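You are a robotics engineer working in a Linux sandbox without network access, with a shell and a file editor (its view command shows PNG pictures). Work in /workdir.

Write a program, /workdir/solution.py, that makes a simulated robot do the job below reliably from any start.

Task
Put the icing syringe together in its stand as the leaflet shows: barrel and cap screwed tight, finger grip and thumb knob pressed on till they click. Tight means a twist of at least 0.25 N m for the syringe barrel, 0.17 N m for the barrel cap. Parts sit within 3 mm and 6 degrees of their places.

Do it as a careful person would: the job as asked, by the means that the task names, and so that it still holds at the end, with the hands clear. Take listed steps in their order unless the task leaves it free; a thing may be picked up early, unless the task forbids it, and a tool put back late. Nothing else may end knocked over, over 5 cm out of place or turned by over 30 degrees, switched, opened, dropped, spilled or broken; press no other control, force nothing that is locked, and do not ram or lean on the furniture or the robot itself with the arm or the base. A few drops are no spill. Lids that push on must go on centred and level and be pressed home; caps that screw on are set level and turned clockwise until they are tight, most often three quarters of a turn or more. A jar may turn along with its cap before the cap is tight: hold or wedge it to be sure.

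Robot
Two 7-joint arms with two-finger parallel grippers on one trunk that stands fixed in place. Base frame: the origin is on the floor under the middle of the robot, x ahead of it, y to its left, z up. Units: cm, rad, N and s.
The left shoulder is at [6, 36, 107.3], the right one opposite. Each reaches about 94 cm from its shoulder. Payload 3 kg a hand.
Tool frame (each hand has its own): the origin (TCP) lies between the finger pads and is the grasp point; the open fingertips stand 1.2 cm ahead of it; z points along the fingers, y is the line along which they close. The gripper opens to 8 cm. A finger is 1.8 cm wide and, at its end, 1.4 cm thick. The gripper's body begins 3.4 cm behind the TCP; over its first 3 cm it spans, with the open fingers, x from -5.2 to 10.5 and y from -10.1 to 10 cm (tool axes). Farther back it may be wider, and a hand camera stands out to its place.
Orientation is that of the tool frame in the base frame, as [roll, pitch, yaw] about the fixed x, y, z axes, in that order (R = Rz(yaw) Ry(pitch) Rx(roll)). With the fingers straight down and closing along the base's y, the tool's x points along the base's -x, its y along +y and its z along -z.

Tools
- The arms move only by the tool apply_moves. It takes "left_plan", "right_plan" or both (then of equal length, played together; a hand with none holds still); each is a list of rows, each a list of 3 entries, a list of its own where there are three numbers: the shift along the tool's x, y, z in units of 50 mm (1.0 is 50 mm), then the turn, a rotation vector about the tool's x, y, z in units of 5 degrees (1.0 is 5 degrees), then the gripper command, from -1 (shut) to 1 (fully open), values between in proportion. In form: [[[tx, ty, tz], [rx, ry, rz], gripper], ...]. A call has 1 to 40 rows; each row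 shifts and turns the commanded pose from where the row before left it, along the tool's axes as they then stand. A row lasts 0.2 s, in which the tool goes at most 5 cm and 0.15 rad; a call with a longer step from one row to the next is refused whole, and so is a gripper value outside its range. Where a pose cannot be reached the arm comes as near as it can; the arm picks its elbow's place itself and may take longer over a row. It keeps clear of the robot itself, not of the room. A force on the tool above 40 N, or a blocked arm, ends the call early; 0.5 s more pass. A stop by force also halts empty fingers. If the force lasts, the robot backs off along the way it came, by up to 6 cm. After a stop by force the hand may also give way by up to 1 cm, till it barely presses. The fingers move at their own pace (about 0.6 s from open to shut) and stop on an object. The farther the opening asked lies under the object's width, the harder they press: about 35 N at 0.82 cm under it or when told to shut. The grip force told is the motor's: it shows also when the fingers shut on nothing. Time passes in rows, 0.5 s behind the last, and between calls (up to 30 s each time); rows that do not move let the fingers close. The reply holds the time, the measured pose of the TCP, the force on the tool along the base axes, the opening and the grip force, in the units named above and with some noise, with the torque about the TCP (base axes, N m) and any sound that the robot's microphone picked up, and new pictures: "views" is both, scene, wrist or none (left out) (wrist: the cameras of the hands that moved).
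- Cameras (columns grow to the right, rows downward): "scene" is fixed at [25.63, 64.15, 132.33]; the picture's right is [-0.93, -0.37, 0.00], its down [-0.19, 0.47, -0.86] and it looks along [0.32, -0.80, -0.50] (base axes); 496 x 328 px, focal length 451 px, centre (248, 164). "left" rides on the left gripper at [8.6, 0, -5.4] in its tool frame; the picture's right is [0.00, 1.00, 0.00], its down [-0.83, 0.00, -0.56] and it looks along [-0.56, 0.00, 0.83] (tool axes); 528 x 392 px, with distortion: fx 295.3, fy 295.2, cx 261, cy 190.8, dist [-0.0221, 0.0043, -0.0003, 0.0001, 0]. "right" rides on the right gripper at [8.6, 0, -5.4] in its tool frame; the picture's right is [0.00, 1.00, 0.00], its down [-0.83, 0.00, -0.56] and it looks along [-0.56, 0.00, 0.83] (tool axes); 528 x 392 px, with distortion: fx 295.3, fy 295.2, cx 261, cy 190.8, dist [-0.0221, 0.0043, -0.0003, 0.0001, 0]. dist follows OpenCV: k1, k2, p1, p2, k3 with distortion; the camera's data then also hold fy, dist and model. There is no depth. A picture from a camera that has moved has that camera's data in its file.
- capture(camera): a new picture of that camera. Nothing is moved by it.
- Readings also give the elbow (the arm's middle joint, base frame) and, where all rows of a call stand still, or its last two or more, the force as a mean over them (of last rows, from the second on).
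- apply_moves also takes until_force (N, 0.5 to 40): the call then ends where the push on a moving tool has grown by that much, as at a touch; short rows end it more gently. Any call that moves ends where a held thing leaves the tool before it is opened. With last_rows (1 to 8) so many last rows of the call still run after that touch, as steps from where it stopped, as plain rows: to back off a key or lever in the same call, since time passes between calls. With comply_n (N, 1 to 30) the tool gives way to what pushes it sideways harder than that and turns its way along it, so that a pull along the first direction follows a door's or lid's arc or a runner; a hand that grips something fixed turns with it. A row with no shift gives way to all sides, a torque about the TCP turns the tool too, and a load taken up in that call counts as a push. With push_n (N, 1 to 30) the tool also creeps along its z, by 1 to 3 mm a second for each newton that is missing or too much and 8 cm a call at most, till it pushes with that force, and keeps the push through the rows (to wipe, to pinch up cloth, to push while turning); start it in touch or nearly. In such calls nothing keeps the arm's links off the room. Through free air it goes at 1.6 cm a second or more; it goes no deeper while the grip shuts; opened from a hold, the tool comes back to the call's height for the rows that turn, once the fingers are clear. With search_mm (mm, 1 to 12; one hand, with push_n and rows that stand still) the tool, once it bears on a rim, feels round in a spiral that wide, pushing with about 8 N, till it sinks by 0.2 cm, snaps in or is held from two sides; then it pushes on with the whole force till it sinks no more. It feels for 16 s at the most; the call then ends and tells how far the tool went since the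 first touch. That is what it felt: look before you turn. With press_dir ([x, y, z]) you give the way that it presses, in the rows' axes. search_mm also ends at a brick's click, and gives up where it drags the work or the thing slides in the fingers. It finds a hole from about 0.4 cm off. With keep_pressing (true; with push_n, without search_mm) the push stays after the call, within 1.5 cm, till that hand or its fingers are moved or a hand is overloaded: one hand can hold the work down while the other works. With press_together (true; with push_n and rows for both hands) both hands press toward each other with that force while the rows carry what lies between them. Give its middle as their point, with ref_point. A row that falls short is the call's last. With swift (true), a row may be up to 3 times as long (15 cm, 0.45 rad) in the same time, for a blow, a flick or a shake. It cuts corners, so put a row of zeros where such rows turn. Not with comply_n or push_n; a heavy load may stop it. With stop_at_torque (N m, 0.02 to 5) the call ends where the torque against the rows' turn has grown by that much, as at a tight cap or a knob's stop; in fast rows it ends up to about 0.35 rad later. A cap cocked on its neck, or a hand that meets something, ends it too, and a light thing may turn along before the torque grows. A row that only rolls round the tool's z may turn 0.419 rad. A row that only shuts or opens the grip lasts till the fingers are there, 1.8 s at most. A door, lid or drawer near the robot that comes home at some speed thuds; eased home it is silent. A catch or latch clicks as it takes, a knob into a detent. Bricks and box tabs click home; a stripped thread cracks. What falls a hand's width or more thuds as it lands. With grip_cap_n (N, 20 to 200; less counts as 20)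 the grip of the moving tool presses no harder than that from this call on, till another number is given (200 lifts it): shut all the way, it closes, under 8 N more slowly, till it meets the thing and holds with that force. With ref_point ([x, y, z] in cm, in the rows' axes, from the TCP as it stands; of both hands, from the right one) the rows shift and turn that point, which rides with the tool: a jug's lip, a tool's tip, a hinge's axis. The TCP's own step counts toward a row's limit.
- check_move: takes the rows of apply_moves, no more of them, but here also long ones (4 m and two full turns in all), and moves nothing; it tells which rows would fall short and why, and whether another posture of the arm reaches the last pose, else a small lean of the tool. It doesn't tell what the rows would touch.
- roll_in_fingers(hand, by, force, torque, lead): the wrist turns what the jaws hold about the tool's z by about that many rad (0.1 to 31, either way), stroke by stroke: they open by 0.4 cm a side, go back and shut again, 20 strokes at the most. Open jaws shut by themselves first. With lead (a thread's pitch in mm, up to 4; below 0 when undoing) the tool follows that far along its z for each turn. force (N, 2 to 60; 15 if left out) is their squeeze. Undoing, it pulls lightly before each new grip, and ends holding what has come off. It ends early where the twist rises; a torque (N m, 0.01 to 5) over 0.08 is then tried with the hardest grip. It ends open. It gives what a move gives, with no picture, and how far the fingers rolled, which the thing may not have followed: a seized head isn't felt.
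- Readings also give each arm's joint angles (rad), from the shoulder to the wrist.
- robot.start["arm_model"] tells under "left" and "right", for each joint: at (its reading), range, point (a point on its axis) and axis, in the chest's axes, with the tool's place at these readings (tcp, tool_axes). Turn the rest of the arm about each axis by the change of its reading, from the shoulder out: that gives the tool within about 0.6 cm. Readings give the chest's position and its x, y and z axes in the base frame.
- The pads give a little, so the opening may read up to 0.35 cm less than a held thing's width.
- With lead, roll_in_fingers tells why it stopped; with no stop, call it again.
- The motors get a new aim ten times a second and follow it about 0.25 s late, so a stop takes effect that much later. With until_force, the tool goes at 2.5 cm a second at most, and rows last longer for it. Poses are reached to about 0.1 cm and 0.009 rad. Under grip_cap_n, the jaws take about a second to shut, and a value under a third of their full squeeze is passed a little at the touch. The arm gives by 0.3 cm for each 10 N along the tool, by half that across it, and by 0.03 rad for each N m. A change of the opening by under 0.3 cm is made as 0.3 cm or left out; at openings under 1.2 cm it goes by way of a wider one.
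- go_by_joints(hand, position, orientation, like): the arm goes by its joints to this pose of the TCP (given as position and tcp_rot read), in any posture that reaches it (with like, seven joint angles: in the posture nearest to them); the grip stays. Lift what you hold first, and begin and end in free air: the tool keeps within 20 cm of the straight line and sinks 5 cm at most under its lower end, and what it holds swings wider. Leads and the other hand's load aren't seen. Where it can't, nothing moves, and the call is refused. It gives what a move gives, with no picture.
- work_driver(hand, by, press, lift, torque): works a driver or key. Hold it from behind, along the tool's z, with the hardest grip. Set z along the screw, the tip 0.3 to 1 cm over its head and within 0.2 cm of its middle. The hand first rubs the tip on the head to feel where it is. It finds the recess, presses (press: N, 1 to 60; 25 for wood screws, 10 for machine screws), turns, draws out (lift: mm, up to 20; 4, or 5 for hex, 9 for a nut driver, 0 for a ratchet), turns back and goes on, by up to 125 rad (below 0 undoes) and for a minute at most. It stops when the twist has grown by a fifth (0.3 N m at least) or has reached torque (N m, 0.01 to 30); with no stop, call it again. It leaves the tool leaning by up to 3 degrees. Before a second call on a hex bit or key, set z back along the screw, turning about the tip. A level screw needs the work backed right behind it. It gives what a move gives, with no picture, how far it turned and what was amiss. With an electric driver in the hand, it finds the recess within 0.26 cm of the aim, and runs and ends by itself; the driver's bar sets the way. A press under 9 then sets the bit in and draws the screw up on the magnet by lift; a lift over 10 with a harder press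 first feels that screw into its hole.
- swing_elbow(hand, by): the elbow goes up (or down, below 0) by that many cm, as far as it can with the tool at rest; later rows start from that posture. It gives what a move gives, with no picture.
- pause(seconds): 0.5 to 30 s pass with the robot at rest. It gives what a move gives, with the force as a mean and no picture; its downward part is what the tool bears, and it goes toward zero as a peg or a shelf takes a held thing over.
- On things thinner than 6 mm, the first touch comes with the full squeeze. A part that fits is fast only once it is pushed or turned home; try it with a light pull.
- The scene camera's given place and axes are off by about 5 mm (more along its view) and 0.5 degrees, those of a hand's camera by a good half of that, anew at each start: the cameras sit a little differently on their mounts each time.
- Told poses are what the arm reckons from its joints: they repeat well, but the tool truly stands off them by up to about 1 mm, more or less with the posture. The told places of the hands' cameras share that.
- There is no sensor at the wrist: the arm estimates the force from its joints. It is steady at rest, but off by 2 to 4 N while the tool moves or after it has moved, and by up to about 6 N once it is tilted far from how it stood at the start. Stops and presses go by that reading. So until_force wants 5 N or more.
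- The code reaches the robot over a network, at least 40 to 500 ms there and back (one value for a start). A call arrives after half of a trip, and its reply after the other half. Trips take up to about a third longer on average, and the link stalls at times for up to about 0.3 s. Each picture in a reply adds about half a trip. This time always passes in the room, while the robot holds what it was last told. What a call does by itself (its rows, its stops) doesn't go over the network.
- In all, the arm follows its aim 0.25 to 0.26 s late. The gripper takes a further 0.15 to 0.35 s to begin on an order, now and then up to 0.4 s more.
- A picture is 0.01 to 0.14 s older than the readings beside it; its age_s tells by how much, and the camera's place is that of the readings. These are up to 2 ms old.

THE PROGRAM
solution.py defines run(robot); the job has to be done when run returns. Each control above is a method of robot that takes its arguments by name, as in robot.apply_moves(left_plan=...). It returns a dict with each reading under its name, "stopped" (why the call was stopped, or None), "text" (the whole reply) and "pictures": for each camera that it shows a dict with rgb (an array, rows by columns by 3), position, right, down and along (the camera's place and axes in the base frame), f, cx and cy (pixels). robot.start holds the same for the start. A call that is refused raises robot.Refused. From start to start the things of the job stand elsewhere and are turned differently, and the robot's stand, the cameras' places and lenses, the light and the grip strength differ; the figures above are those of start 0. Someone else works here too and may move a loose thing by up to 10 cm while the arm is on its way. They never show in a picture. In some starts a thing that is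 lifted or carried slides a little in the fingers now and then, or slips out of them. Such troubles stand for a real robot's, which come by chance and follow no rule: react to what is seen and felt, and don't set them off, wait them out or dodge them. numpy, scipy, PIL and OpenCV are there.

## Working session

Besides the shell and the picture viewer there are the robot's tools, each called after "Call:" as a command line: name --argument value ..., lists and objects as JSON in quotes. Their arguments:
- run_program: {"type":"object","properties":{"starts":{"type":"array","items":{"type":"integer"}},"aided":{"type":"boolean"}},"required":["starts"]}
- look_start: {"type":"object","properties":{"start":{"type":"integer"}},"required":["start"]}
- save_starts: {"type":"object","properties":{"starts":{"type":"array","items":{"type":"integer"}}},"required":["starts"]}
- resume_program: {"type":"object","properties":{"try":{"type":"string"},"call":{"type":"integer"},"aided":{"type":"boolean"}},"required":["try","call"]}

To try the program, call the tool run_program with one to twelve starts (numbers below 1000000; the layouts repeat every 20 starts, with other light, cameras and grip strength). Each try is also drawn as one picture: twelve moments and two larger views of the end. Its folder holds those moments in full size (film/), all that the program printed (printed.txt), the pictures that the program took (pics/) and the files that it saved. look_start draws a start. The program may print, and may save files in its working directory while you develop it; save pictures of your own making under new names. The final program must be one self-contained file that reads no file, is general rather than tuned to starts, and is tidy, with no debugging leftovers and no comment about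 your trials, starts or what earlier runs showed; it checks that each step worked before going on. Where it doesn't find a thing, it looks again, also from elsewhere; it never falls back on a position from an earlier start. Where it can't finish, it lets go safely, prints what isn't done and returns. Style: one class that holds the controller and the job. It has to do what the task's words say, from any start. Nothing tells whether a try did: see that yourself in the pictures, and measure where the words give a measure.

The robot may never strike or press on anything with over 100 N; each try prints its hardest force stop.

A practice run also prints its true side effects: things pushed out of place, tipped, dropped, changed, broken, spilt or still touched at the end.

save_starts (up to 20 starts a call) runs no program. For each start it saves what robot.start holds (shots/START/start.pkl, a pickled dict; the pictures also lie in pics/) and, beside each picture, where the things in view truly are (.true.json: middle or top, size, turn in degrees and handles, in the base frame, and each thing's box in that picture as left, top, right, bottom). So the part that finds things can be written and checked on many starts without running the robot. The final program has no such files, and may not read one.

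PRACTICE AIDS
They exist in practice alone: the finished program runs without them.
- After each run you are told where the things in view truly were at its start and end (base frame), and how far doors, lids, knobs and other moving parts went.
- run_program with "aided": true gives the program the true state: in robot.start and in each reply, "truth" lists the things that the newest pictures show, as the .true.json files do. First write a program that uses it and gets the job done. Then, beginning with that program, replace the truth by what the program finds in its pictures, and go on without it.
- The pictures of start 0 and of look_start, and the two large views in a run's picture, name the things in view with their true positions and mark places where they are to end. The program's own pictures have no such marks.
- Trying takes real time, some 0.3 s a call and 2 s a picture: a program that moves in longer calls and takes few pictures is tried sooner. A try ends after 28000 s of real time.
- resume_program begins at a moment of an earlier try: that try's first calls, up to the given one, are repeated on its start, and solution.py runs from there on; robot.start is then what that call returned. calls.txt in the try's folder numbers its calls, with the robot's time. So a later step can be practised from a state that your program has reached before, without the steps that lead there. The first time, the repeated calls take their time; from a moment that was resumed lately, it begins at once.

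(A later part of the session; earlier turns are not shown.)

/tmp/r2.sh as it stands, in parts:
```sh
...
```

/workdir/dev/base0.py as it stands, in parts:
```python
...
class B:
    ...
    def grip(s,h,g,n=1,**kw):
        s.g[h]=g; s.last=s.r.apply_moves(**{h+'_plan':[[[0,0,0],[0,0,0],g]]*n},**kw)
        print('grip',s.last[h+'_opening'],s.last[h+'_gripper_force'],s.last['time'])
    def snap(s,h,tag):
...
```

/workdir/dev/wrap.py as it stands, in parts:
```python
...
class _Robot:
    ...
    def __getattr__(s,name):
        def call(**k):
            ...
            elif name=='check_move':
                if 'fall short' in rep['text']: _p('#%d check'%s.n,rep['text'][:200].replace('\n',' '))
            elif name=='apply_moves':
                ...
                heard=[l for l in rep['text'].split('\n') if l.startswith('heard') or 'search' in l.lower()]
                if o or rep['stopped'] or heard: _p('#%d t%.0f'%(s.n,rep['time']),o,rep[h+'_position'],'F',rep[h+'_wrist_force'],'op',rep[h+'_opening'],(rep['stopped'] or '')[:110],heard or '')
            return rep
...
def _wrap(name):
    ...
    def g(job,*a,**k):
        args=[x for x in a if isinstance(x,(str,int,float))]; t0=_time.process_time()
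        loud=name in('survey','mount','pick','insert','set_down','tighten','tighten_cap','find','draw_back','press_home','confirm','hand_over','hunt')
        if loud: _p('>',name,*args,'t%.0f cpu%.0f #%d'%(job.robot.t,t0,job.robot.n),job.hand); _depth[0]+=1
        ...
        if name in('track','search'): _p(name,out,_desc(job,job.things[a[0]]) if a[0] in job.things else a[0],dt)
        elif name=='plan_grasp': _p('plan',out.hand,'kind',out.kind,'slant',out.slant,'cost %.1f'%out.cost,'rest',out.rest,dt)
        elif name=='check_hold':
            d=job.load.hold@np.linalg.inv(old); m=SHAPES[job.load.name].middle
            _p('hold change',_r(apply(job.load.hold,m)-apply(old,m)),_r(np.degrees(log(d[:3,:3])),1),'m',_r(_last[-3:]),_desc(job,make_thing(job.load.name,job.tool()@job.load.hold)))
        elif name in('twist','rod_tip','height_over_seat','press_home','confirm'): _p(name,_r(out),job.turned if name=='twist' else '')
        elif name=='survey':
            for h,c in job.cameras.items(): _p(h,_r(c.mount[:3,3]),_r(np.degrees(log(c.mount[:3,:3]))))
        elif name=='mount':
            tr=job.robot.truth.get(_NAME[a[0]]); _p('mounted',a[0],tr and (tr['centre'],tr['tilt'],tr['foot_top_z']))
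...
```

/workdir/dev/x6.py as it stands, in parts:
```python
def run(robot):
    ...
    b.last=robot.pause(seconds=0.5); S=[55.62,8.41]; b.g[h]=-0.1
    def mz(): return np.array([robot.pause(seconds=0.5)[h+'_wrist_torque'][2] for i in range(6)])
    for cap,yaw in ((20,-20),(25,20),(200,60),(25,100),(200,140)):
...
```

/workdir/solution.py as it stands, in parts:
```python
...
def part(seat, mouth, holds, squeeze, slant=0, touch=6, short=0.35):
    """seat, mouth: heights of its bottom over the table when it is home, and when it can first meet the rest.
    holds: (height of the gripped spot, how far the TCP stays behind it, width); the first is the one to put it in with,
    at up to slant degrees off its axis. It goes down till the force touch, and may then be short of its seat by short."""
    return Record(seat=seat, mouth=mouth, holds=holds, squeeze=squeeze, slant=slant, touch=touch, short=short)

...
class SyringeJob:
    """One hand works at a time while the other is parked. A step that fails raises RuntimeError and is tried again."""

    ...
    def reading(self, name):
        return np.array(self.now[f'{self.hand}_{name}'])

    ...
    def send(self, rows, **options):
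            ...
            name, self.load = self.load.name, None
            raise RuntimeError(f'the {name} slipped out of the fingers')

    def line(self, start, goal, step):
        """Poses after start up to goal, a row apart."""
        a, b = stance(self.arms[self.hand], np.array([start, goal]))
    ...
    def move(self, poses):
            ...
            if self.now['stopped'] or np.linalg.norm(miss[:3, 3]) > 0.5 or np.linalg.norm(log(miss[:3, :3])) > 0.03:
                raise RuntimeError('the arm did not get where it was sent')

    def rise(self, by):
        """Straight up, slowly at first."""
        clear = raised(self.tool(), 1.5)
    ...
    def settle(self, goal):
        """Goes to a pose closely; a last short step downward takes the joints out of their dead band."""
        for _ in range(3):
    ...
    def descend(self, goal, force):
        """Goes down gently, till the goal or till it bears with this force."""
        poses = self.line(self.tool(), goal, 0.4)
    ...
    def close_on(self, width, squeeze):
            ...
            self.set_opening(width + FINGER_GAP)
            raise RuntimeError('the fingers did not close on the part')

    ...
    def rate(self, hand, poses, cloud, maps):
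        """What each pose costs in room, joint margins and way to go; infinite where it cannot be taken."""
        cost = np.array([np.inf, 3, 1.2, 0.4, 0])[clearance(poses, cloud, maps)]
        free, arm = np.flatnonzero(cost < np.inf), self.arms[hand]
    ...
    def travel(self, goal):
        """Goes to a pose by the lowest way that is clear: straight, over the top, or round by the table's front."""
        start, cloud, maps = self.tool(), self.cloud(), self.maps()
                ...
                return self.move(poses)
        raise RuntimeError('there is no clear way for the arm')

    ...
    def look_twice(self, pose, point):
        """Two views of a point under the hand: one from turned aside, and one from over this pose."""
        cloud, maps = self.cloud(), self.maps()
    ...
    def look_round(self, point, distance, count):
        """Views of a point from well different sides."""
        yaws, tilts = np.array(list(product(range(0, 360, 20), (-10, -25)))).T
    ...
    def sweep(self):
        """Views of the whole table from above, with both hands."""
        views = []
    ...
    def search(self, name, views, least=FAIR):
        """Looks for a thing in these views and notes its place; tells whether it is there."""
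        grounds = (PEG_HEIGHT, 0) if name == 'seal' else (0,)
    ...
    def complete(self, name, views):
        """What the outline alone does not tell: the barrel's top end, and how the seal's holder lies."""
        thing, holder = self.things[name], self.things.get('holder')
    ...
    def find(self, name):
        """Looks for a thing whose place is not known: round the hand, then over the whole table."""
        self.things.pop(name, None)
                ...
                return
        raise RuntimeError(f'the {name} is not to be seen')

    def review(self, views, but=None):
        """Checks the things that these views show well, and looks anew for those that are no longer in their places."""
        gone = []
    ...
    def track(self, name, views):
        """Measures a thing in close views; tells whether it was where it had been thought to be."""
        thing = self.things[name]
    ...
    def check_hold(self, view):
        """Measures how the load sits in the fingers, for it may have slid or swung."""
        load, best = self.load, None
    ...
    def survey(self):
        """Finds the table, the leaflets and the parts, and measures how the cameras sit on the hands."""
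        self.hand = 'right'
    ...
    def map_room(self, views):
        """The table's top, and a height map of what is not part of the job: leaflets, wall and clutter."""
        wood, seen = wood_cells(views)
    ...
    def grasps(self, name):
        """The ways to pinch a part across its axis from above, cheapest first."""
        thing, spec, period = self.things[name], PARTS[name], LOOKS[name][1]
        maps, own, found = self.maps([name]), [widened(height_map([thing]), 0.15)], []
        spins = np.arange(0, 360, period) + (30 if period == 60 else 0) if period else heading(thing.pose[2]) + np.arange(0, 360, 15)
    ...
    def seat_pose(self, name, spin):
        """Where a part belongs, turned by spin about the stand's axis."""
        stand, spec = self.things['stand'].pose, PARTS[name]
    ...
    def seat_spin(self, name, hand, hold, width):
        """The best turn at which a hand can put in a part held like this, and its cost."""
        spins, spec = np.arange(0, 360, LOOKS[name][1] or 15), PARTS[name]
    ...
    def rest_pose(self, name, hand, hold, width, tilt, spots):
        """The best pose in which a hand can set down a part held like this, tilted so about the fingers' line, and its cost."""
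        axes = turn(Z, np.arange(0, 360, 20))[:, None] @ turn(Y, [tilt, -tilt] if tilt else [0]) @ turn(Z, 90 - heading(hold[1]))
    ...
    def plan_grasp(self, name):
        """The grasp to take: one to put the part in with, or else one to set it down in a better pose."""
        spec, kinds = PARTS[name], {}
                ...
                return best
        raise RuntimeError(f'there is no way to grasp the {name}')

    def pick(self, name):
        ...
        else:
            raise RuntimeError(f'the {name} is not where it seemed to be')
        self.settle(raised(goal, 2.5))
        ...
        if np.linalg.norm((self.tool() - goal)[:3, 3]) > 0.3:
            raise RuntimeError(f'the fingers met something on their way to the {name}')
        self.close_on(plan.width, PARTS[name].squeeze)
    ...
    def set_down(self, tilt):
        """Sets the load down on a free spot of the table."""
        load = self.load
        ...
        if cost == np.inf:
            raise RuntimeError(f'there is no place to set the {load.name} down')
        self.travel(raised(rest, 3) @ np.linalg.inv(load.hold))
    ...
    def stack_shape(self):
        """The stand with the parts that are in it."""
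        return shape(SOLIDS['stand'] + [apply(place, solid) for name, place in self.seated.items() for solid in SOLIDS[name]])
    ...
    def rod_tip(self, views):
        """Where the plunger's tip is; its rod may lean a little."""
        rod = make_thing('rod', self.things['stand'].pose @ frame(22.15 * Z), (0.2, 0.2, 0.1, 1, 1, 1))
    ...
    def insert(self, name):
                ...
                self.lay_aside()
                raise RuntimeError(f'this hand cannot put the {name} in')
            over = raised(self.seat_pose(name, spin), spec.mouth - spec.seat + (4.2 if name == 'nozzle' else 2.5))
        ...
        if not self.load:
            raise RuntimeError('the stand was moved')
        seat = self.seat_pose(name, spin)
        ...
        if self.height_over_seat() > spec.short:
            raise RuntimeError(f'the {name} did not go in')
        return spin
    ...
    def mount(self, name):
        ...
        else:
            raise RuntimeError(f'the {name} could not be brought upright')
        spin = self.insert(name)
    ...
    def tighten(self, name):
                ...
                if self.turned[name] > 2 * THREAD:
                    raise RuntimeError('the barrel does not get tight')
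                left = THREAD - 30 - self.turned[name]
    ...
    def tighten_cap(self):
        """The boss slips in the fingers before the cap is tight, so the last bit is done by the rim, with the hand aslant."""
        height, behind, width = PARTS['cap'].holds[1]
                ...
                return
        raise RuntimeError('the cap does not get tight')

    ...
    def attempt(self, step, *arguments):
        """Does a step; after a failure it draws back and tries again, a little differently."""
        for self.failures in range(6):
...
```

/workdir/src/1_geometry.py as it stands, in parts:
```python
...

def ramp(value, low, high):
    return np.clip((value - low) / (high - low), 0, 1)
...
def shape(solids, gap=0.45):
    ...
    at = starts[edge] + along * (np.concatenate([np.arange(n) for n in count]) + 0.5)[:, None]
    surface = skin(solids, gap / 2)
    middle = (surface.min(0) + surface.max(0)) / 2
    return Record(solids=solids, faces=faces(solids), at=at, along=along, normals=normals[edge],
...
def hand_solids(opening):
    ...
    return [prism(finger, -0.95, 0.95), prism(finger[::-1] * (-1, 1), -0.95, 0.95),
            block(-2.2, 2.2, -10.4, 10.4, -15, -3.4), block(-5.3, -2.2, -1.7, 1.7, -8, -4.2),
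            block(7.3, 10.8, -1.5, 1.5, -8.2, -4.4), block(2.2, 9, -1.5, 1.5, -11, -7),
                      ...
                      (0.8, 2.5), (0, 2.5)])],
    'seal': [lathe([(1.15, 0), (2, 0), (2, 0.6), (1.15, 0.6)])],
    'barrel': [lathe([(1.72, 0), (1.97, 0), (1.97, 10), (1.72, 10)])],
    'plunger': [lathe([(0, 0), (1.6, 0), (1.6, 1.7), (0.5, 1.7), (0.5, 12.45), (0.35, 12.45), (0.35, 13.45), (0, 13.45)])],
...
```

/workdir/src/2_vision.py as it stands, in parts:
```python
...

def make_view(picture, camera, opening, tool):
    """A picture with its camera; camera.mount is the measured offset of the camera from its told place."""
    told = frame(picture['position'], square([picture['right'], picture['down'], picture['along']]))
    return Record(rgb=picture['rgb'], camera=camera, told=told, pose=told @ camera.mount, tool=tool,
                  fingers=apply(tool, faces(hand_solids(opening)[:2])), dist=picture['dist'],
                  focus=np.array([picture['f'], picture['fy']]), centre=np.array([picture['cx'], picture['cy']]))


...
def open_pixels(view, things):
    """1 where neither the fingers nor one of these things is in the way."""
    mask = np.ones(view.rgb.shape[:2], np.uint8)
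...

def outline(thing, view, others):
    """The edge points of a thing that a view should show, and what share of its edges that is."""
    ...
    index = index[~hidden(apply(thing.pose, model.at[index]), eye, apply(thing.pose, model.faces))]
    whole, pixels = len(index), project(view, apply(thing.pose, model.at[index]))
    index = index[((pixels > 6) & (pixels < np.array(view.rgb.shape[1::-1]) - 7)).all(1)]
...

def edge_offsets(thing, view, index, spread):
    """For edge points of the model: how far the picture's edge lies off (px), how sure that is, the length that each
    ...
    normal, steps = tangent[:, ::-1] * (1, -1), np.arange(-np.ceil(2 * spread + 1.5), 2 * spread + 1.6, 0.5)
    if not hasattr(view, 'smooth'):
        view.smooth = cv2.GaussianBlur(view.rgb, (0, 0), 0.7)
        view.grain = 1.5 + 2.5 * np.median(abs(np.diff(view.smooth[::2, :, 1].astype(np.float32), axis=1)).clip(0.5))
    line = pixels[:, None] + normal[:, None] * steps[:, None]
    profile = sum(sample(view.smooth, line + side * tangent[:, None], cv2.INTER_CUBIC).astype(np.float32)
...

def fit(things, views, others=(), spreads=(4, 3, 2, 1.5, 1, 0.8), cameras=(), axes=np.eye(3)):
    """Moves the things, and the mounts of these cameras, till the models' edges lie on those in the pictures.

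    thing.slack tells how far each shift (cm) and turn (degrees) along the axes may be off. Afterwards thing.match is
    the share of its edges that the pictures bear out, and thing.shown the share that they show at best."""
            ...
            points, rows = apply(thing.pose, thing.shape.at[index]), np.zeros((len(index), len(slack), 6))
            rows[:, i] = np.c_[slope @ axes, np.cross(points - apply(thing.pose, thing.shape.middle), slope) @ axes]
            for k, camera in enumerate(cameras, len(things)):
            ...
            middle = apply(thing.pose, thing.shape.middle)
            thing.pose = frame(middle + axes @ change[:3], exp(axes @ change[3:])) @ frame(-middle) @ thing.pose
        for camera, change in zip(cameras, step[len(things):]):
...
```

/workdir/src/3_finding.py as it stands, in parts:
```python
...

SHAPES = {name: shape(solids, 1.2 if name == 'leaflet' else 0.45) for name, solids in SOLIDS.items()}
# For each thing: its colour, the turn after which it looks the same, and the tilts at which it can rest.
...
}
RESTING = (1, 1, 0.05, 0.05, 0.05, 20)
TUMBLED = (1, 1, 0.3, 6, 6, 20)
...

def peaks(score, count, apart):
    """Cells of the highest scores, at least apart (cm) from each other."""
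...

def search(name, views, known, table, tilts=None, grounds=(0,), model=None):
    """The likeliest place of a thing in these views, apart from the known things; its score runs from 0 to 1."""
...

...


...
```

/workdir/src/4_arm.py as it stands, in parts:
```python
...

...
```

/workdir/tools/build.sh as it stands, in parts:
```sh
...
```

```bash
cd /workdir; git init -q 2>/dev/null; printf 'runs\nshots\nview\nstart*\n__pycache__\n' > .gitignore; git add -A >/dev/null 2>&1; git commit -qm "first build" 2>&1 | tail -1
python - <<'E'
import re
def sub(f,a,b,n=1):
    s=open(f).read(); assert s.count(a)>=1,(f,a); open(f,'w').write(s.replace(a,b) if n==0 else s.replace(a,b,n))
g='src/1_geometry.py'; v='src/2_vision.py'; f='src/3_finding.py'; a='src/4_arm.py'
sub(g,"    surface = skin(solids, gap / 2)\n","    surface = skin(solids, 0.225)\n")
sub(g,"block(-2.2, 2.2, -10.4, 10.4, -15, -3.4)","block(-2.2, 2.2, -10.2, 10.2, -15, -3.4)")
sub(g,"def ramp(",'''def aligned(pose, like, period):
    """The pose of a thing that looks the same after each period (0: after any turn), turned as near as can be to another."""
    spin = heading(like[:3, 0] @ pose[:3, :3])
    return pose @ frame(axes=turn(Z, period * round(spin / period) if period else spin))


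def ramp(''')
sub(v,'''    return Record(rgb=picture['rgb'], camera=camera, told=told, pose=told @ camera.mount, tool=tool,
                  fingers=apply(tool, faces(hand_solids(opening)[:2])), dist=picture['dist'],
                  focus=np.array([picture['f'], picture['fy']]), centre=np.array([picture['cx'], picture['cy']]))
''','''    smooth = cv2.GaussianBlur(picture['rgb'], (0, 0), 0.7)
    grain = 1.5 + 2.5 * np.median(abs(np.diff(smooth[::2, :, 1].astype(np.float32), axis=1)).clip(0.5))
    return Record(rgb=picture['rgb'], smooth=smooth, grain=grain, camera=camera, told=told, pose=told @ camera.mount, tool=tool,
                  fingers=apply(tool, faces(hand_solids(opening)[:2])), dist=picture['dist'],
                  focus=np.array([picture['f'], picture['fy']]), centre=np.array([picture['cx'], picture['cy']]))


def altered(record, **changes):
    return Record(**{**vars(record), **changes})


def from_tool(view):
    """The view with all its places in the tool frame."""
    back = np.linalg.inv(view.tool)
    return altered(view, told=back @ view.told, pose=back @ view.pose, fingers=apply(back, view.fingers))
''')
sub(v,'''    if not hasattr(view, 'smooth'):
        view.smooth = cv2.GaussianBlur(view.rgb, (0, 0), 0.7)
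        view.grain = 1.5 + 2.5 * np.median(abs(np.diff(view.smooth[::2, :, 1].astype(np.float32), axis=1)).clip(0.5))
''','')
sub(v,"print_","footprint",0)
sub(v,", cameras=(), axes=np.eye(3)):",", cameras=()):")
sub(v,"thing.slack tells how far each shift (cm) and turn (degrees) along the axes may be off.","thing.slack tells how far each shift (cm) and turn (degrees) may be off.")
sub(v,"np.c_[slope @ axes, np.cross(points - apply(thing.pose, thing.shape.middle), slope) @ axes]","np.c_[slope, np.cross(points - apply(thing.pose, thing.shape.middle), slope)]")
sub(v,"frame(middle + axes @ change[:3], exp(axes @ change[3:]))","frame(middle + change[:3], exp(change[3:]))")
sub(f,"axes = turn(Z, yaw) @ turn(X, tilt)\n","axes = turn(Z, yaw) @ turn(X, tilt) @ turn(Z, 30 * (period == 60))\n")
sub(f,"RESTING if upright else TUMBLED, model)","RESTING if tilt % 90 == 0 else TUMBLED, model)")
sub(f,"peaks(fill, 3 if upright else 2, 3)","peaks(fill, 5 if upright else 2, 3)")
sub(f,'''    if leaflets:
        fit(leaflets, views)
''','''    if leaflets:
        outlines = [altered(v, smooth=np.dstack([200 * colour_map(v, 'wood')] * 3).astype(np.uint8), grain=15) for v in views]
        fit(leaflets, outlines, spreads=(8, 6, 4, 3, 2, 1.5, 1))
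''')
sub(a,"MARGINS = (0.3, 0.7, 1.3, 2.2)","MARGINS = (0.25, 0.75, 1.25, 2.25)")
open(a,'a').write('''

def brushes(poses, opening, thing):
    """For each pose: whether the hand would touch a thing on its way down to it."""
    points = apply(thing.pose, thing.shape.skin[::3])
    points = (points - np.arange(0, 5, 0.4)[:, None, None] * Z).reshape(-1, 3).astype(np.float32)
    boxes = np.array([(solid.min((0, 1)) - 0.12, solid.max((0, 1)) + 0.12) for solid in hand_solids(opening)[:6]], np.float32)
    touched = []
    for pose in poses.astype(np.float32):
        x, y, z = ((points - pose[:3, 3]) @ pose[:3, :3]).T.copy()
        touched.append(any(((z > a[2]) & (z < b[2]) & (y > a[1]) & (y < b[1]) & (x > a[0]) & (x < b[0])).any() for a, b in boxes))
    return np.array(touched, bool)
''')
E
cat > /tmp/t4.py <<'E'
import sys; sys.path[:0]=['/workdir/tools']
from worlds import *
for s in map(int,sys.argv[1:]):
    job=world(s,True); T=alltruth(shots(s)); o=''
    for l in job.leaflets:
        t=min((T[n] for n in('syringe leaflet','turntable leaflet')),key=lambda t:abs(t['centre'][1]-l.pose[1,3]))
        o+=' L %s %.1f'%((l.pose[:2,3]-t['centre'][:2]).round(1),heading(l.pose[:3,0])-t['yaw'])
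    N={'stand':'syringe stand','ring':'nozzle ring','nozzle':'star nozzle','seal':'silicone seal','barrel':'syringe barrel','plunger':'syringe plunger','cap':'barrel cap','grip':'finger grip','knob':'thumb knob'}
    for n in N:
        if n not in job.things: o+=' MISSING '+n
        elif np.linalg.norm(middle_of(job.things[n])[:2]-T[N[n]]['centre'][:2])>0.25: o+=' %s %s'%(n,(middle_of(job.things[n])-T[N[n]]['centre']).round(1))
    print(s,o,flush=True)
E
time sh /tmp/r2.sh /tmp/t4.py
```

```text
bash: line 157: git: command not found
0  L [0.1 0. ] 0.2 L [ 0.2 -0. ] 0.1
1  L [-0.1  0. ] 0.2 L [ 0. -0.] -0.0
2  L [-0.1  0.1] -0.3 L [-0.3 -0. ] 0.5
3  L [0.  0.1] 0.4 L [0.  0.1] 0.2
4  L [0.2 0.3] 0.2 L [0.1 0.1] 0.6
5  L [0.  0.3] -0.1 L [0.2 0. ] 0.1
6  L [0.  0.3] 0.0 L [-0.1 -0.1] 0.0
7  L [0. 0.] 0.4 L [ 0.  -0.2] 0.2
8  L [0.1 0.1] -0.3 L [-0.   0.1] 0.2
9  L [0.1 0.1] -0.0 L [0.2 0.1] 0.1
10  L [-0.   0.1] -0.0 L [ 0.1 -0.1] -0.1
11  L [0.2 0.2] -0.5 L [0.2 0.1] 0.0
12  L [0.  0.1] 0.3 L [-0.2  0. ] 0.6
13  L [0.1 0.2] 0.3 L [-0.2  0.2] 0.4
14  L [0.1 0.1] -0.2 L [0.1 0.1] 0.3
15  L [-0.2  0.3] -0.1 L [-0.2  0. ] 0.4
16  L [0.1 0.2] 0.2 L [-0.6  0.3] 2.6
17  L [0.1 0.2] 0.0 L [0.1 0.2] 0.3
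18  L [0.2 0.2] -0.4 L [0.2 0.1] 0.0 barrel [ 0.4 -0.   0. ]
19  L [0.  0.1] 0.2 L [0.1 0.1] 0.4
real	3m41.055s
user	7m16.790s
sys	0m1.643s
```

```bash
cd /workdir; mkdir -p old; cp -r src old/src_020; python - <<'E'
def sub(f,a,b,n=1):
    s=open(f).read(); assert s.count(a)>=1,(f,a); open(f,'w').write(s.replace(a,b) if n==0 else s.replace(a,b,n))
g='src/1_geometry.py'; v='src/2_vision.py'; f='src/3_finding.py'; a='src/4_arm.py'
sub(v,'''def make_view(picture, camera, opening, tool):
    """A picture with its camera; camera.mount is the measured offset of the camera from its told place."""''','''def make_view(picture, camera, opening, tool, held=()):
    """A picture with its camera, and with the faces of the fingers and of the solids that they hold, which screen part of it.
    camera.mount is the measured offset of the camera from its told place."""''')
sub(v,'''                  fingers=apply(tool, faces(hand_solids(opening)[:2])), dist=picture['dist'],''','''                  opening=opening, screen=apply(tool, faces([*hand_solids(opening)[:2], *held])), dist=picture['dist'],''')
sub(v,'''    """The view with all its places in the tool frame."""''','''    """The view as one of what the fingers hold, in the tool frame."""''')
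sub(v,"fingers=apply(back, view.fingers))","screen=faces(hand_solids(view.opening)[:2]))")
sub(v,"view.fingers","view.screen",0)
sub(v,'"""1 where neither the fingers nor one of these things is in the way."""','"""1 where neither the hand nor one of these things is in the way."""')
sub(v,'''def outline(thing, view, others):''','''def in_sight(points, view, others):
    """Which points lie in the picture, and behind neither the hand nor one of the other things."""
    eye, pixels, blocking = view.pose[:3, 3], project(view, points), [view.screen]
    inside = ((pixels > 6) & (pixels < np.array(view.rgb.shape[1::-1]) - 7)).all(1)
    if inside.any():
        for other in others:
            middle = apply(other.pose, other.shape.middle) - eye
            if np.linalg.norm(np.cross(unit(points[inside] - eye), middle), axis=1).min() < other.shape.radius:
                blocking.append(apply(other.pose, other.shape.faces))
        inside[inside] = ~hidden(points[inside], eye, np.concatenate(blocking))
    return inside


def outline(thing, view, others):''')
s=open(v).read(); i=s.index("    whole, pixels = len(index)"); j=s.index("def edge_offsets")
open(v,'w').write(s[:i]+'''    shown = in_sight(apply(thing.pose, model.at[index]), view, [other for other in others if other is not thing])
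    return index[shown], shown.sum() / max(len(index), 1)


'''+s[j:])
sub(f,'''def search(name, views, known, table, tilts=None, grounds=(0,), model=None):
    """The likeliest place of a thing in these views, apart from the known things; its score runs from 0 to 1."""''','''def best_guess(guesses, views, known):
    """Fits the likelier guesses to the views and returns the best; its score runs from 0 to 1."""
    for count, spreads in ((24, (4, 2.5)), (4, (3, 2, 1.5, 1, 0.8))):
        guesses = sorted(guesses, key=lambda guess: -guess.weight * guess.match)[:count]
        for guess in guesses:
            fit([guess], views, known, spreads)
            guess.score = guess.match * guess.weight * ramp(guess.shown, 0.1, 0.5)
    return max(guesses, key=lambda guess: guess.score, default=None)


def search_table(name, views, known, table, grounds, model):
    """The likeliest place of a thing on the table, apart from the known things."""''')
sub(f,"layer, model, guesses = colour_layers(views, colour, known), model or SHAPES[name], []","layer, guesses = colour_layers(views, colour, known), []")
sub(f,"product(grounds, tilts or rests)","product(grounds, rests)")
s=open(f).read(); i=s.index("    for count, spreads in ((16, (4, 2.5))"); j=s.index("def wood_cells")
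open(f,'w').write(s[:i]+'''    return best_guess(guesses, views, known)


def search_stand(name, views, known, seat, reach):
    """The likeliest pose of a part that is on the stand: in its seat, or caught up to reach above it, maybe askew."""
    colour, period, _ = LOOKS[name]
    images, model, guesses = [colour_map(view, colour) for view in views], SHAPES[name], []
    leans = [np.eye(3)] + [turn(turn(Z, yaw)[0], tilt) for tilt in (12, 28) for yaw in range(0, 360, 60)]
    for lift, lean, spin in product(np.arange(0, reach, 0.5), leans, range(0, period or 1, 20)):
        pose = seat @ frame(model.middle + lift * Z, lean @ turn(Z, spin)) @ frame(-model.middle)
        guesses.append(make_thing(name, pose, TUMBLED))
    coloured = {}
    for guess in guesses:
        points = apply(guess.pose, model.skin[::len(model.skin) // 60])
        shares = np.concatenate([sample(image, project(view, points)[None])[0][in_sight(points, view, known)]
                                 for view, image in zip(views, images)])
        guess.weight = 0.9 * np.sqrt(shares.sum() / max(len(shares), 8))
        fit([guess], views, known, ())
    return best_guess(guesses, views, known)


'''.replace("    coloured = {}\n","")+s[j:])
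sub(f,'''RESTING = (1''','''# In the fingers the seal is squeezed oval, and the clear barrel is near enough for its scale lines to show.
HELD_SHAPES = {
    **SHAPES, 'seal': shape([SOLIDS['seal'][0] * (1.04, 0.96, 1)]),
    'barrel': shape(SOLIDS['barrel'] + [lathe([(1.9, z - 0.05), (2, z - 0.05), (2, z + 0.05), (1.9, z + 0.05)]) for z in SCALE_LINES]),
}
RESTING = (1''')
sub(f,"SHAPES = {name","SCALE_LINES = 2.5 + 1.1 * np.arange(6)\nSHAPES = {name")
E
cat > /tmp/t5.py <<'E'
import sys; sys.path[:0]=['/workdir/tools']
from replay import *
A=load('020_start0'); B=load('020_start5')
N={'seal':'silicone seal','barrel':'syringe barrel'}
ims=[]
def nominal(n,h,b): return np.linalg.inv(frame(h*Z,DOWN)@frame(-b*Z))
for V,idx,n,h,b in((A,(31,32),'seal',.4,1),(B,(27,28),'seal',.4,1),(A,(43,44),'barrel',8.5,.5),(B,(46,47),'barrel',8.5,.5),(B,(48,49),'barrel',8.5,.5)):
    W=[from_tool(V[i]) for i in idx]; H=nominal(n,h,b); print(n,V[idx[1]].truth[N[n]]['centre'],apply(np.linalg.inv(V[idx[1]].tool),np.array(V[idx[1]].truth[N[n]]['centre'])).round(2),'nominal',apply(H,SHAPES[n].middle).round(2))
    for sl,sw in product((0,.5,1.1),(0,12,-12)):
        t=make_thing(n,frame(sl*Z,turn(Y,sw))@H,(0.2,0.02,0.2,0.3,3,0.3),HELD_SHAPES[n]); fit([t],W,(),(6,4,3,2,1.5,1))
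        d=t.pose@np.linalg.inv(H); print('  ',sl,sw,'m %.2f'%t.match,(middle_of(t)-apply(H,t.shape.middle)).round(2),np.degrees(log(d[:3,:3])).round(1)[1],end=';' if sw!=-12 else '\n')
    ims.append(draw(W[1],[make_thing(n,H,model=HELD_SHAPES[n])],(170,120,350,392)))
mont(ims,5,0.8)
E
python /tmp/t5.py
```

```text
seal [62.8, -2.8, 85.6] [-0.05 -0.03  1.  ] nominal [0.  0.  1.1]
   0 0 m 0.30 [-0.06 -0.01 -0.09] -0.5;   0 12 m 0.35 [-0.03 -0.01  0.17] 11.8;   0 -12 m 0.27 [-0.01  0.01 -0.14] -6.8
   0.5 0 m 0.21 [0.04 0.   0.4 ] -1.3;   0.5 12 m 0.24 [ 0.13 -0.    0.59] 10.6;   0.5 -12 m 0.21 [-0.18 -0.01  0.36] -13.8
   1.1 0 m 0.21 [-0.06 -0.    1.2 ] -3.5;   1.1 12 m 0.15 [0.11 0.   1.24] 8.9;   1.1 -12 m 0.16 [-0.18  0.    1.07] -14.7
seal [64.0, -7.8, 85.5] [ 0.05 -0.06  1.  ] nominal [0.  0.  1.1]
   0 0 m 0.36 [ 0.02 -0.03 -0.13] 0.4;   0 12 m 0.36 [ 0.01 -0.03  0.21] 10.2;   0 -12 m 0.31 [-0.01 -0.03 -0.09] -6.4
   0.5 0 m 0.28 [ 0.15 -0.03  0.34] -0.1;   0.5 12 m 0.24 [ 0.18 -0.02  0.62] 9.4;   0.5 -12 m 0.23 [-0.13 -0.01  0.33] -15.9
   1.1 0 m 0.21 [-0.17  0.    1.32] -3.7;   1.1 12 m 0.13 [0.16 0.02 1.06] 10.8;   1.1 -12 m 0.21 [-0.31 -0.01  1.13] -19.1
barrel [62.7, -2.7, 90.3] [ 0.04 -0.1   3.94] nominal [0. 0. 4.]
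   0 0 m 0.56 [-0.12 -0.04 -0.  ] -0.2;   0 12 m 0.34 [0.49 0.   0.15] 10.7;   0 -12 m 0.35 [-0.79  0.    0.01] -10.2
   0.5 0 m 0.40 [ 0.06 -0.04  0.45] -2.7;   0.5 12 m 0.26 [0.64 0.01 0.46] 10.2;   0.5 -12 m 0.31 [-0.73  0.    0.36] -11.1
   1.1 0 m 0.49 [-0.02 -0.04  1.04] 1.3;   1.1 12 m 0.32 [ 0.55 -0.01  1.4 ] 13.5;   1.1 -12 m 0.35 [-0.72 -0.02  0.79] -13.8
barrel [63.9, -7.9, 90.2] [-0.14  0.07  4.02] nominal [0. 0. 4.]
   0 0 m 0.50 [-0.14  0.08  0.08] 0.3;   0 12 m 0.33 [ 0.61 -0.02  0.04] 10.7;   0 -12 m 0.36 [-0.82  0.04  0.05] -10.3
   0.5 0 m 0.30 [-0.13  0.05  0.57] -1.1;   0.5 12 m 0.26 [ 0.73 -0.02  0.46] 12.1;   0.5 -12 m 0.34 [-0.85  0.04  0.5 ] -10.6
   1.1 0 m 0.47 [0.01 0.08 0.96] 0.1;   1.1 12 m 0.31 [0.62 0.01 1.31] 13.4;   1.1 -12 m 0.34 [-0.78  0.05  0.89] -12.7
barrel [64.1, -8.7, 91.0] [-0.05  0.01  4.  ] nominal [0. 0. 4.]
   0 0 m 0.52 [-0.16  0.07  0.11] 0.6;   0 12 m 0.37 [ 0.55 -0.    0.09] 9.8;   0 -12 m 0.39 [-0.81  0.03  0.08] -10.0
   0.5 0 m 0.37 [0.04 0.05 0.54] -0.3;   0.5 12 m 0.30 [0.67 0.   0.43] 10.1;   0.5 -12 m 0.37 [-0.83  0.03  0.46] -10.9
   1.1 0 m 0.48 [0.02 0.07 0.93] 0.1;   1.1 12 m 0.34 [0.49 0.01 1.43] 12.7;   1.1 -12 m 0.35 [-0.71  0.04  0.76] -13.3
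```

View /workdir/view/a.png

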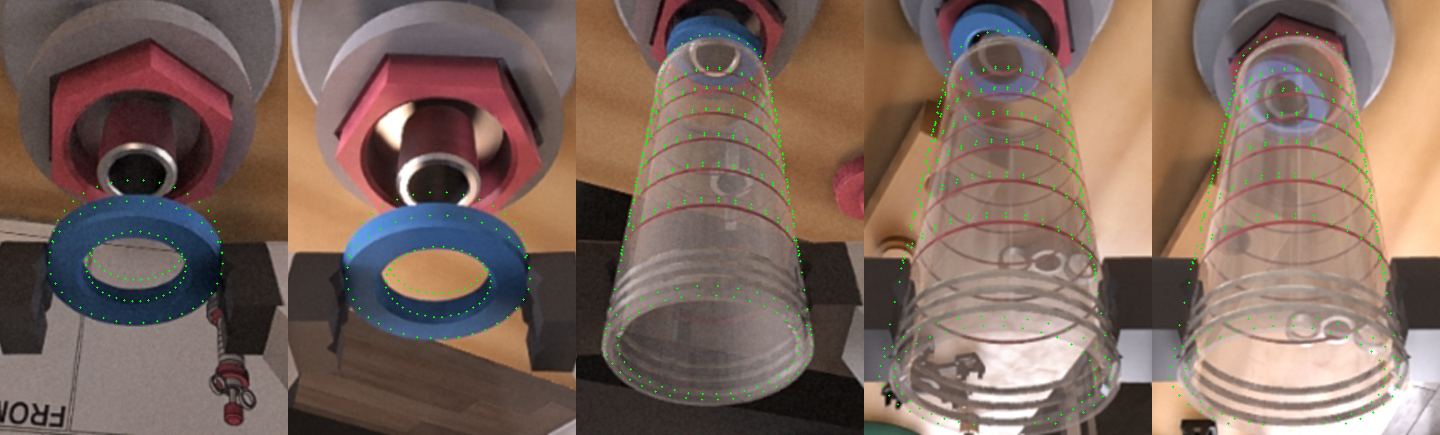

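```bash
cd /workdir; cat > /tmp/t6.py <<'E'
import sys; sys.path[:0]=['/workdir/tools']
from replay import *
A=load('020_start0'); B=load('020_start5')
print({k:A[28].truth['silicone seal'][k] for k in A[28].truth['silicone seal']}); print(A[42].truth['syringe barrel'])
def nominal(h,b): return np.linalg.inv(frame(h*Z,DOWN)@frame(-b*Z))
res=[]
for ri,ro,h in product((1.05,1.15,1.25),(1.9,1.95,2.0),(0.3,0.4,0.5,0.6)):
    m=shape([lathe([(ri,0),(ro,0),(ro,h),(ri,h)])]); o=[]
    for V,idx in((A,(31,32)),(B,(27,28))):
        W=[from_tool(V[i]) for i in idx]; t=make_thing('seal',nominal(.4,1)@frame((.3-h/2+.1)*Z),(0.2,0.02,0.2,0.3,1,0.3),m); fit([t],W,(),(6,4,3,2,1.5,1)); o.append((t.match,*middle_of(t)[[0,2]]))
    res.append((np.mean(o,0).round(2).tolist(),ri,ro,h))
print(*sorted(res)[::-1][:5],sep='\n')
res=[]
for rw,rt,z0,rl in product((1.8,1.85,1.9,1.97),(1.85,1.9,1.97),(2.4,2.5),(0.0,)):
    if rt<rw: continue
    m=shape([lathe([(1.7,0),(rw,0),(rw,9.9),(rt,9.9),(rt,10),(1.7,10)])]+[lathe([(1.75,z-.04),(rw+.02,z-.04),(rw+.02,z+.04),(1.75,z+.04)]) for z in z0+1.1*np.arange(6)]); o=[]
    for V,idx in((A,(43,44)),(B,(46,47)),(B,(48,49))):
        W=[from_tool(V[i]) for i in idx]; t=make_thing('barrel',nominal(8.5,.5),(0.2,0.02,0.2,0.3,3,0.3),m); fit([t],W,(),(6,4,3,2,1.5,1)); o.append((t.match,*middle_of(t)[[0,2]]))
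    res.append((np.mean(o,0).round(2).tolist(),rw,rt,z0))
print(*sorted(res)[::-1][:6],sep='\n')
mont([cv2.resize(A[i].rgb[120:392,150:380],None,fx=2.2,fy=2.2,interpolation=cv2.INTER_CUBIC) for i in (42,36)]+[cv2.resize(A[28].rgb[100:300,150:380],None,fx=2.2,fy=2.2,interpolation=cv2.INTER_CUBIC)],3)
E
python /tmp/t6.py
```

```text
{'name': 'silicone seal', 'centre': [65.5, 20.8, 78.4], 'size': [4.0, 4.0, 0.6], 'yaw': -79.0, 'tilt': 0, 'foot_top_z': [78.1, 78.7]}
{'name': 'syringe barrel', 'centre': [51.7, 7.4, 79.0], 'size': [4.0, 4.0, 10.0], 'yaw': -143.0, 'tilt': 0, 'foot_top_z': [74.0, 84.0]}
([0.51, -0.08, 1.04], 1.25, 1.95, 0.6)
([0.51, -0.24, 1.16], 1.25, 2.0, 0.6)
([0.5, 0.08, 0.92], 1.25, 1.9, 0.6)
([0.48, 0.03, 0.94], 1.25, 1.95, 0.5)
([0.48, -0.11, 1.04], 1.25, 2.0, 0.5)
([0.5, 0.05, 3.97], 1.85, 1.97, 2.5)
([0.5, -0.02, 4.0], 1.9, 1.97, 2.5)
([0.49, 0.17, 3.92], 1.8, 1.97, 2.5)
([0.49, 0.08, 3.97], 1.8, 1.97, 2.4)
([0.49, -0.14, 4.07], 1.97, 1.97, 2.5)
([0.48, 0.18, 3.91], 1.8, 1.9, 2.5)
```

View /workdir/view/a.png

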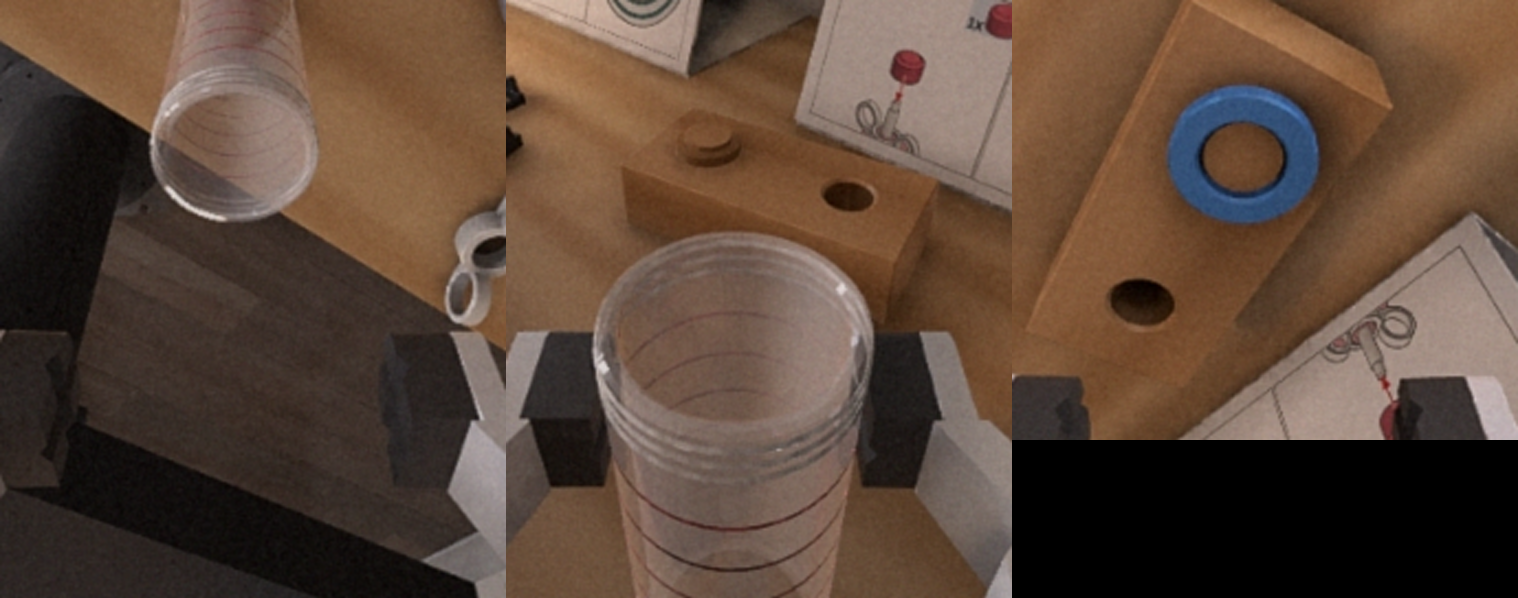

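```bash
cd /workdir; python - <<'E'
def sub(f,a,b,n=1):
    s=open(f).read(); assert s.count(a)>=1,(f,a); open(f,'w').write(s.replace(a,b) if n==0 else s.replace(a,b,n))
g='src/1_geometry.py'; f='src/3_finding.py'
sub(g,"lathe([(1.15, 0), (2, 0), (2, 0.6), (1.15, 0.6)])","lathe([(1.23, 0.02), (1.95, 0.02), (1.95, 0.58), (1.23, 0.58)])")
sub(g,"lathe([(1.72, 0), (1.97, 0), (1.97, 10), (1.72, 10)])","lathe([(1.72, 0), (1.97, 0), (1.97, 1), (1.89, 1.3), (1.89, 8.7), (1.97, 9), (1.97, 10), (1.72, 10)])")
s=open(f).read(); i=s.index("# In the fingers the seal"); j=s.index("RESTING = (1")
open(f,'w').write(s[:i]+'''# In the fingers the clear barrel is near enough for its scale lines to show.
HELD_SHAPES = {**SHAPES, 'barrel': shape(SOLIDS['barrel'] + [
    lathe([(1.8, z - 0.04), (1.91, z - 0.04), (1.91, z + 0.04), (1.8, z + 0.04)]) for z in SCALE_LINES])}
'''+s[j:])
sub(f,"(heights - 2.5) / 1.1) * (heights > 1.95) * (heights < 8.55)","(heights - SCALE_LINES[0]) / 1.1) * (abs(heights - SCALE_LINES.mean()) < 3.3)")
sub(f,"1.97 * np.cos(around), 1.97 * np.sin(around)","1.9 * np.cos(around), 1.9 * np.sin(around)")
E
cat > src/5_job.py <<'E'


# ---------------------------------------------------------------- the job

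def part(seat, mouth, holds, squeeze, slant=0, touch=6, short=0.35, shut=0):
    """seat, mouth: heights of its bottom over the table when it is home, and when it can first meet the rest.
    holds: (height of the gripped spot, how far the TCP stays behind it, width); the first is the one to put it in with,
    at up to slant degrees off its axis. The fingers close with the force squeeze, to the opening shut at the least.
    It goes down till the force touch, and may then be short of its seat by short."""
    return Record(seat=seat, mouth=mouth, holds=holds, squeeze=squeeze, slant=slant, touch=touch, short=short, shut=shut)


PARTS = {  # in the leaflet's order
    'ring': part(5.6, 6.5, [(1.65, 0.75, 5.0), (1.05, 0.6, 5.0)], 30, slant=30, touch=8),
    'nozzle': part(3.0, 6.0, [(5.2, 0.75, 2.08), (4.6, 0.5, 2.08)], 25, slant=75, short=1.4),
    'seal': part(7.6, 8.7, [(0.4, 1.0, 3.95)], 20, touch=24, short=0.5, shut=3.6),
    'barrel': part(6.87, 8.7, [(8.5, 0.5, 3.94), (7.0, 0.4, 3.94)], 32, short=1.75),
    'plunger': part(8.7, 16.9, [(11.4, 0.3, 1.0), (7.0, 0.5, 1.0), (4.5, 0.4, 1.0)], 25),
    'cap': part(15.7, 22.2, [(2.45, 0.85, 2.0), (0.8, 0.6, 5.0)], 200, short=1.1),
    'grip': part(17.3, 22.2, [(0.85, 0.85, 3.0)], 200, short=0.7),
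    'knob': part(21.2, 22.2, [(1.0, 0.5, 2.8)], 200, short=0.6),
}
SNAPPED = ('grip', 'knob')
THREAD, PITCH = 900, 0.3  # degrees from where a thread takes to where it is home; its rise in one turn
SEAL_HOME = 6.3  # where the barrel leaves the seal
FINGER_GAP = 1.2
SURE, FAIR = 0.48, 0.33  # shares of a model's edges that a picture bears out


class SyringeJob:
    """One hand works at a time while the other is parked. A step that fails raises RuntimeError and is tried again."""

    def __init__(self, robot):
        self.robot, self.now = robot, robot.start
        self.arms = {hand: make_arm(robot.start, hand) for hand in SIDE}
        self.cameras = {hand: Record(mount=np.eye(4), wood=None) for hand in SIDE}
        self.openings, self.hand = dict.fromkeys(SIDE, 8.0), 'right'
        self.things, self.leaflets, self.table, self.backdrop = {}, [], None, height_map(())
        self.load, self.carried, self.seated, self.fastened = None, set(), {}, set()
        self.turned = {'barrel': 0, 'cap': 0}
        self.failures, self.chance = 0, np.random.default_rng(0)

    # ------------------------------------------------------------ moving

    def reading(self, name):
        return np.array(self.now[f'{self.hand}_{name}'])

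    def tool(self, hand=None):
        hand = hand or self.hand
        return frame(self.now[hand + '_position'], Rotation.from_euler('xyz', self.now[hand + '_tcp_rot']).as_matrix())

    def rows(self, poses):
        steps = np.linalg.inv([self.tool(), *poses[:-1]]) @ poses
        grip = self.openings[self.hand] / 4 - 1
        return [[(s[:3, 3] / 5).tolist(), (np.degrees(log(s[:3, :3])) / 5).tolist(), grip] for s in steps]

    def rolls(self, degrees, count):
        """Rows that turn the tool about its own z; above 0 that is clockwise, which lowers the last joint's angle."""
        return [[[0, 0, 0], [0, 0, float(degrees) / count / 5], self.openings[self.hand] / 4 - 1]] * count

    def send(self, rows, **options):
        self.now = self.robot.apply_moves(**{self.hand + '_plan': rows}, **options)
        if self.load and not self.holding(self.load.width):
            name, self.load = self.load.name, None
            raise RuntimeError(f'the {name} slipped out of the fingers')

    def holding(self, width):
        return self.reading('gripper_force') > 4 and -0.25 - 0.08 * width < self.reading('opening') - width < 0.3

    def line(self, start, goal, step):
        """Poses after start up to goal, a row apart."""
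        a, b = stance(self.arms[self.hand], np.array([start, goal]))
        change = b - a
        count = max(np.linalg.norm(change[:3]) / step, (np.linalg.norm(change[3:5]) + abs(change[5])) / 0.135)
        return pose_of(np.linspace(a, b, int(count) + 2)[1:])

    def move(self, poses):
        for first in range(0, len(poses), 40):
            chunk = poses[first:first + 40]
            self.send(self.rows(chunk))
            miss = np.linalg.inv(chunk[-1]) @ self.tool()
            if self.now['stopped'] or np.linalg.norm(miss[:3, 3]) > 0.5 or np.linalg.norm(log(miss[:3, :3])) > 0.03:
                raise RuntimeError('the arm did not get where it was sent')

    def rise(self, by):
        """Straight up, slowly at first."""
        clear = raised(self.tool(), 1.5)
        self.move(np.concatenate([self.line(self.tool(), clear, 0.8), self.line(clear, raised(clear, by - 1.5), 3)]))

    def settle(self, goal):
        """Goes to a pose closely; a last short step downward takes the joints out of their dead band."""
        for _ in range(3):
            self.move(np.concatenate([self.line(self.tool(), raised(goal, 0.3), 2.5), [goal]]))
            if np.linalg.norm((self.tool() - goal)[:2, 3]) < 0.06:
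                return

    def descend(self, goal, force):
        """Goes down gently, till the goal or till it bears with this force."""
        poses = self.line(self.tool(), goal, 0.4)
        for first in range(0, len(poses), 40):
            self.send(self.rows(poses[first:first + 40]), until_force=force)
            if self.now['stopped']:
                return

    def push(self, rows, force, **options):
        """Plays rows while pressing straight down."""
        self.send(rows, push_n=force, press_dir=(-self.tool()[2, :3]).tolist(), **options)

    def set_opening(self, opening):
        self.load, self.openings[self.hand] = None, min(float(opening), 8.0)
        self.send(self.rolls(0, 1))

    def close_on(self, width, squeeze, shut=0):
        opening, self.openings[self.hand] = self.openings[self.hand], shut
        self.send(self.rolls(0, 1), grip_cap_n=squeeze)
        if not self.holding(width):
            self.set_opening(opening)
            raise RuntimeError('the fingers did not close on the part')

    def maps(self, without=(), margins=MARGINS):
        heights = height_map([t for name, t in self.things.items() if name not in without], self.backdrop)
        return [widened(heights, margin) for margin in margins]

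    def cloud(self):
        """Points on the hand and its load, in the tool frame."""
        if not self.load:
            return hand_cloud(self.openings[self.hand])
        load = apply(self.load.hold, SHAPES[self.load.name].skin[::2])
        return np.concatenate([hand_cloud(self.load.width), load]).astype(np.float32)

    def rate(self, hand, poses, cloud, maps, reserve=0):
        """What each pose costs in room, joint margins and way to go; infinite where it cannot be taken.
        reserve is how far the wrist must then still be able to turn clockwise."""
        cost = np.array([np.inf, 3, 1.2, 0.4, 0])[clearance(poses, cloud, maps)]
        free, arm = np.flatnonzero(cost < np.inf), self.arms[hand]
        if len(free):
            start, goals = stance(arm, self.tool(hand)), stance(arm, poses[free])
            joints = np.tile(self.now[hand + '_joint angles'], (len(free), 1))
            for share in np.arange(1, 9) / 8:
                joints, missing, points = follow(arm, joints, pose_of(start + share * (goals - start)), 2 if share < 1 else 10)
            low, high = arm.limits.T + [(0, 0, 0, 0, 0, 0, np.radians(reserve)), (0, 0, 0, -0.1, 0, 0, 0)]
            margin = np.minimum(joints - low, high - joints).min(1)
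            forearm = np.linspace(points[:, 4], points[:, 3], 6)
            free_arm = (forearm[..., 2] - 7 > cv2.dilate(maps[0], np.ones((45, 45)))[map_cells(forearm)]).all(0)
            cost[free] += np.where((missing < 0.003) & (margin > 0.1) & free_arm, 6 * ramp(-margin, -0.5, 0) ** 2, np.inf)
            cost[free] += 0.2 * abs(goals[:, 5] - start[5]) + 0.05 * np.maximum(0, -arm.side * goals[:, 1] - 10)
        return cost + self.failures * self.chance.random(len(poses))

    def cheapest(self, poses, cost):
        if cost.min() == np.inf:
            raise RuntimeError('there is no room for the hand')
        return poses[cost.argmin()]

    def travel(self, goal):
        """Goes to a pose by the lowest way that is clear: straight, over the top, or round by the table's front."""
        start, cloud, maps = self.tool(), self.cloud(), self.maps()
        ends = clearance(np.array([start, goal]), cloud, maps)
        a, b = stance(self.arms[self.hand], np.array([start, goal]))
        ways = [(None, None)] + [(height, front) for front in (None, 42) for height in np.arange(max(a[2], b[2]), 118, 2.5)]
        for height, front in ways:
            corners = np.array([a, b] if front is None else [a, a, b, b])
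            if height:
                corners[:, 2] = height
            if front:
                corners[1:3, 0] = np.minimum(corners[1:3, 0], front)
            corners = pose_of(corners)
            crossing = np.concatenate([self.line(p, q, 1.2) for p, q in zip(corners, corners[1:])])
            if clearance(crossing, cloud, maps).min() < (4 if height else max(3, ends.min())):
                continue
            corners = [start, *corners, goal]
            poses = np.concatenate([self.line(p, q, 3.5 if self.load else 4.3) for p, q in zip(corners, corners[1:])
                                    if abs(p - q).max() > 1e-4] or [[goal]])
            sparse = poses[::-1][::len(poses) // 40 + 1][::-1]
            if 'fall short' not in self.robot.check_move(**{self.hand + '_plan': self.rows(sparse)})['text']:
                return self.move(poses)
        raise RuntimeError('there is no clear way for the arm')

    def park(self):
        side = SIDE[self.hand]
        self.travel(pointing_down((36, 44 * side, 108), -40 * side))

    def use(self, hand):
        if hand != self.hand:
            self.park()
            self.hand = hand

    # ------------------------------------------------------------ looking

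    def look(self):
        picture = self.robot.capture(camera=self.hand)['pictures'][self.hand]
        held = [apply(self.load.hold, solid) for solid in SOLIDS[self.load.name]] if self.load else []
        return make_view(picture, self.cameras[self.hand], float(self.reading('opening')), self.tool(), held)

    def look_twice(self, pose, point):
        """Two views of a point under the hand: one from turned aside, and one from over this pose."""
        cloud, maps, lifts = self.cloud(), self.maps(), np.array([0, 3, 6, 10])
        above = np.array([raised(pose, lift) for lift in lifts])
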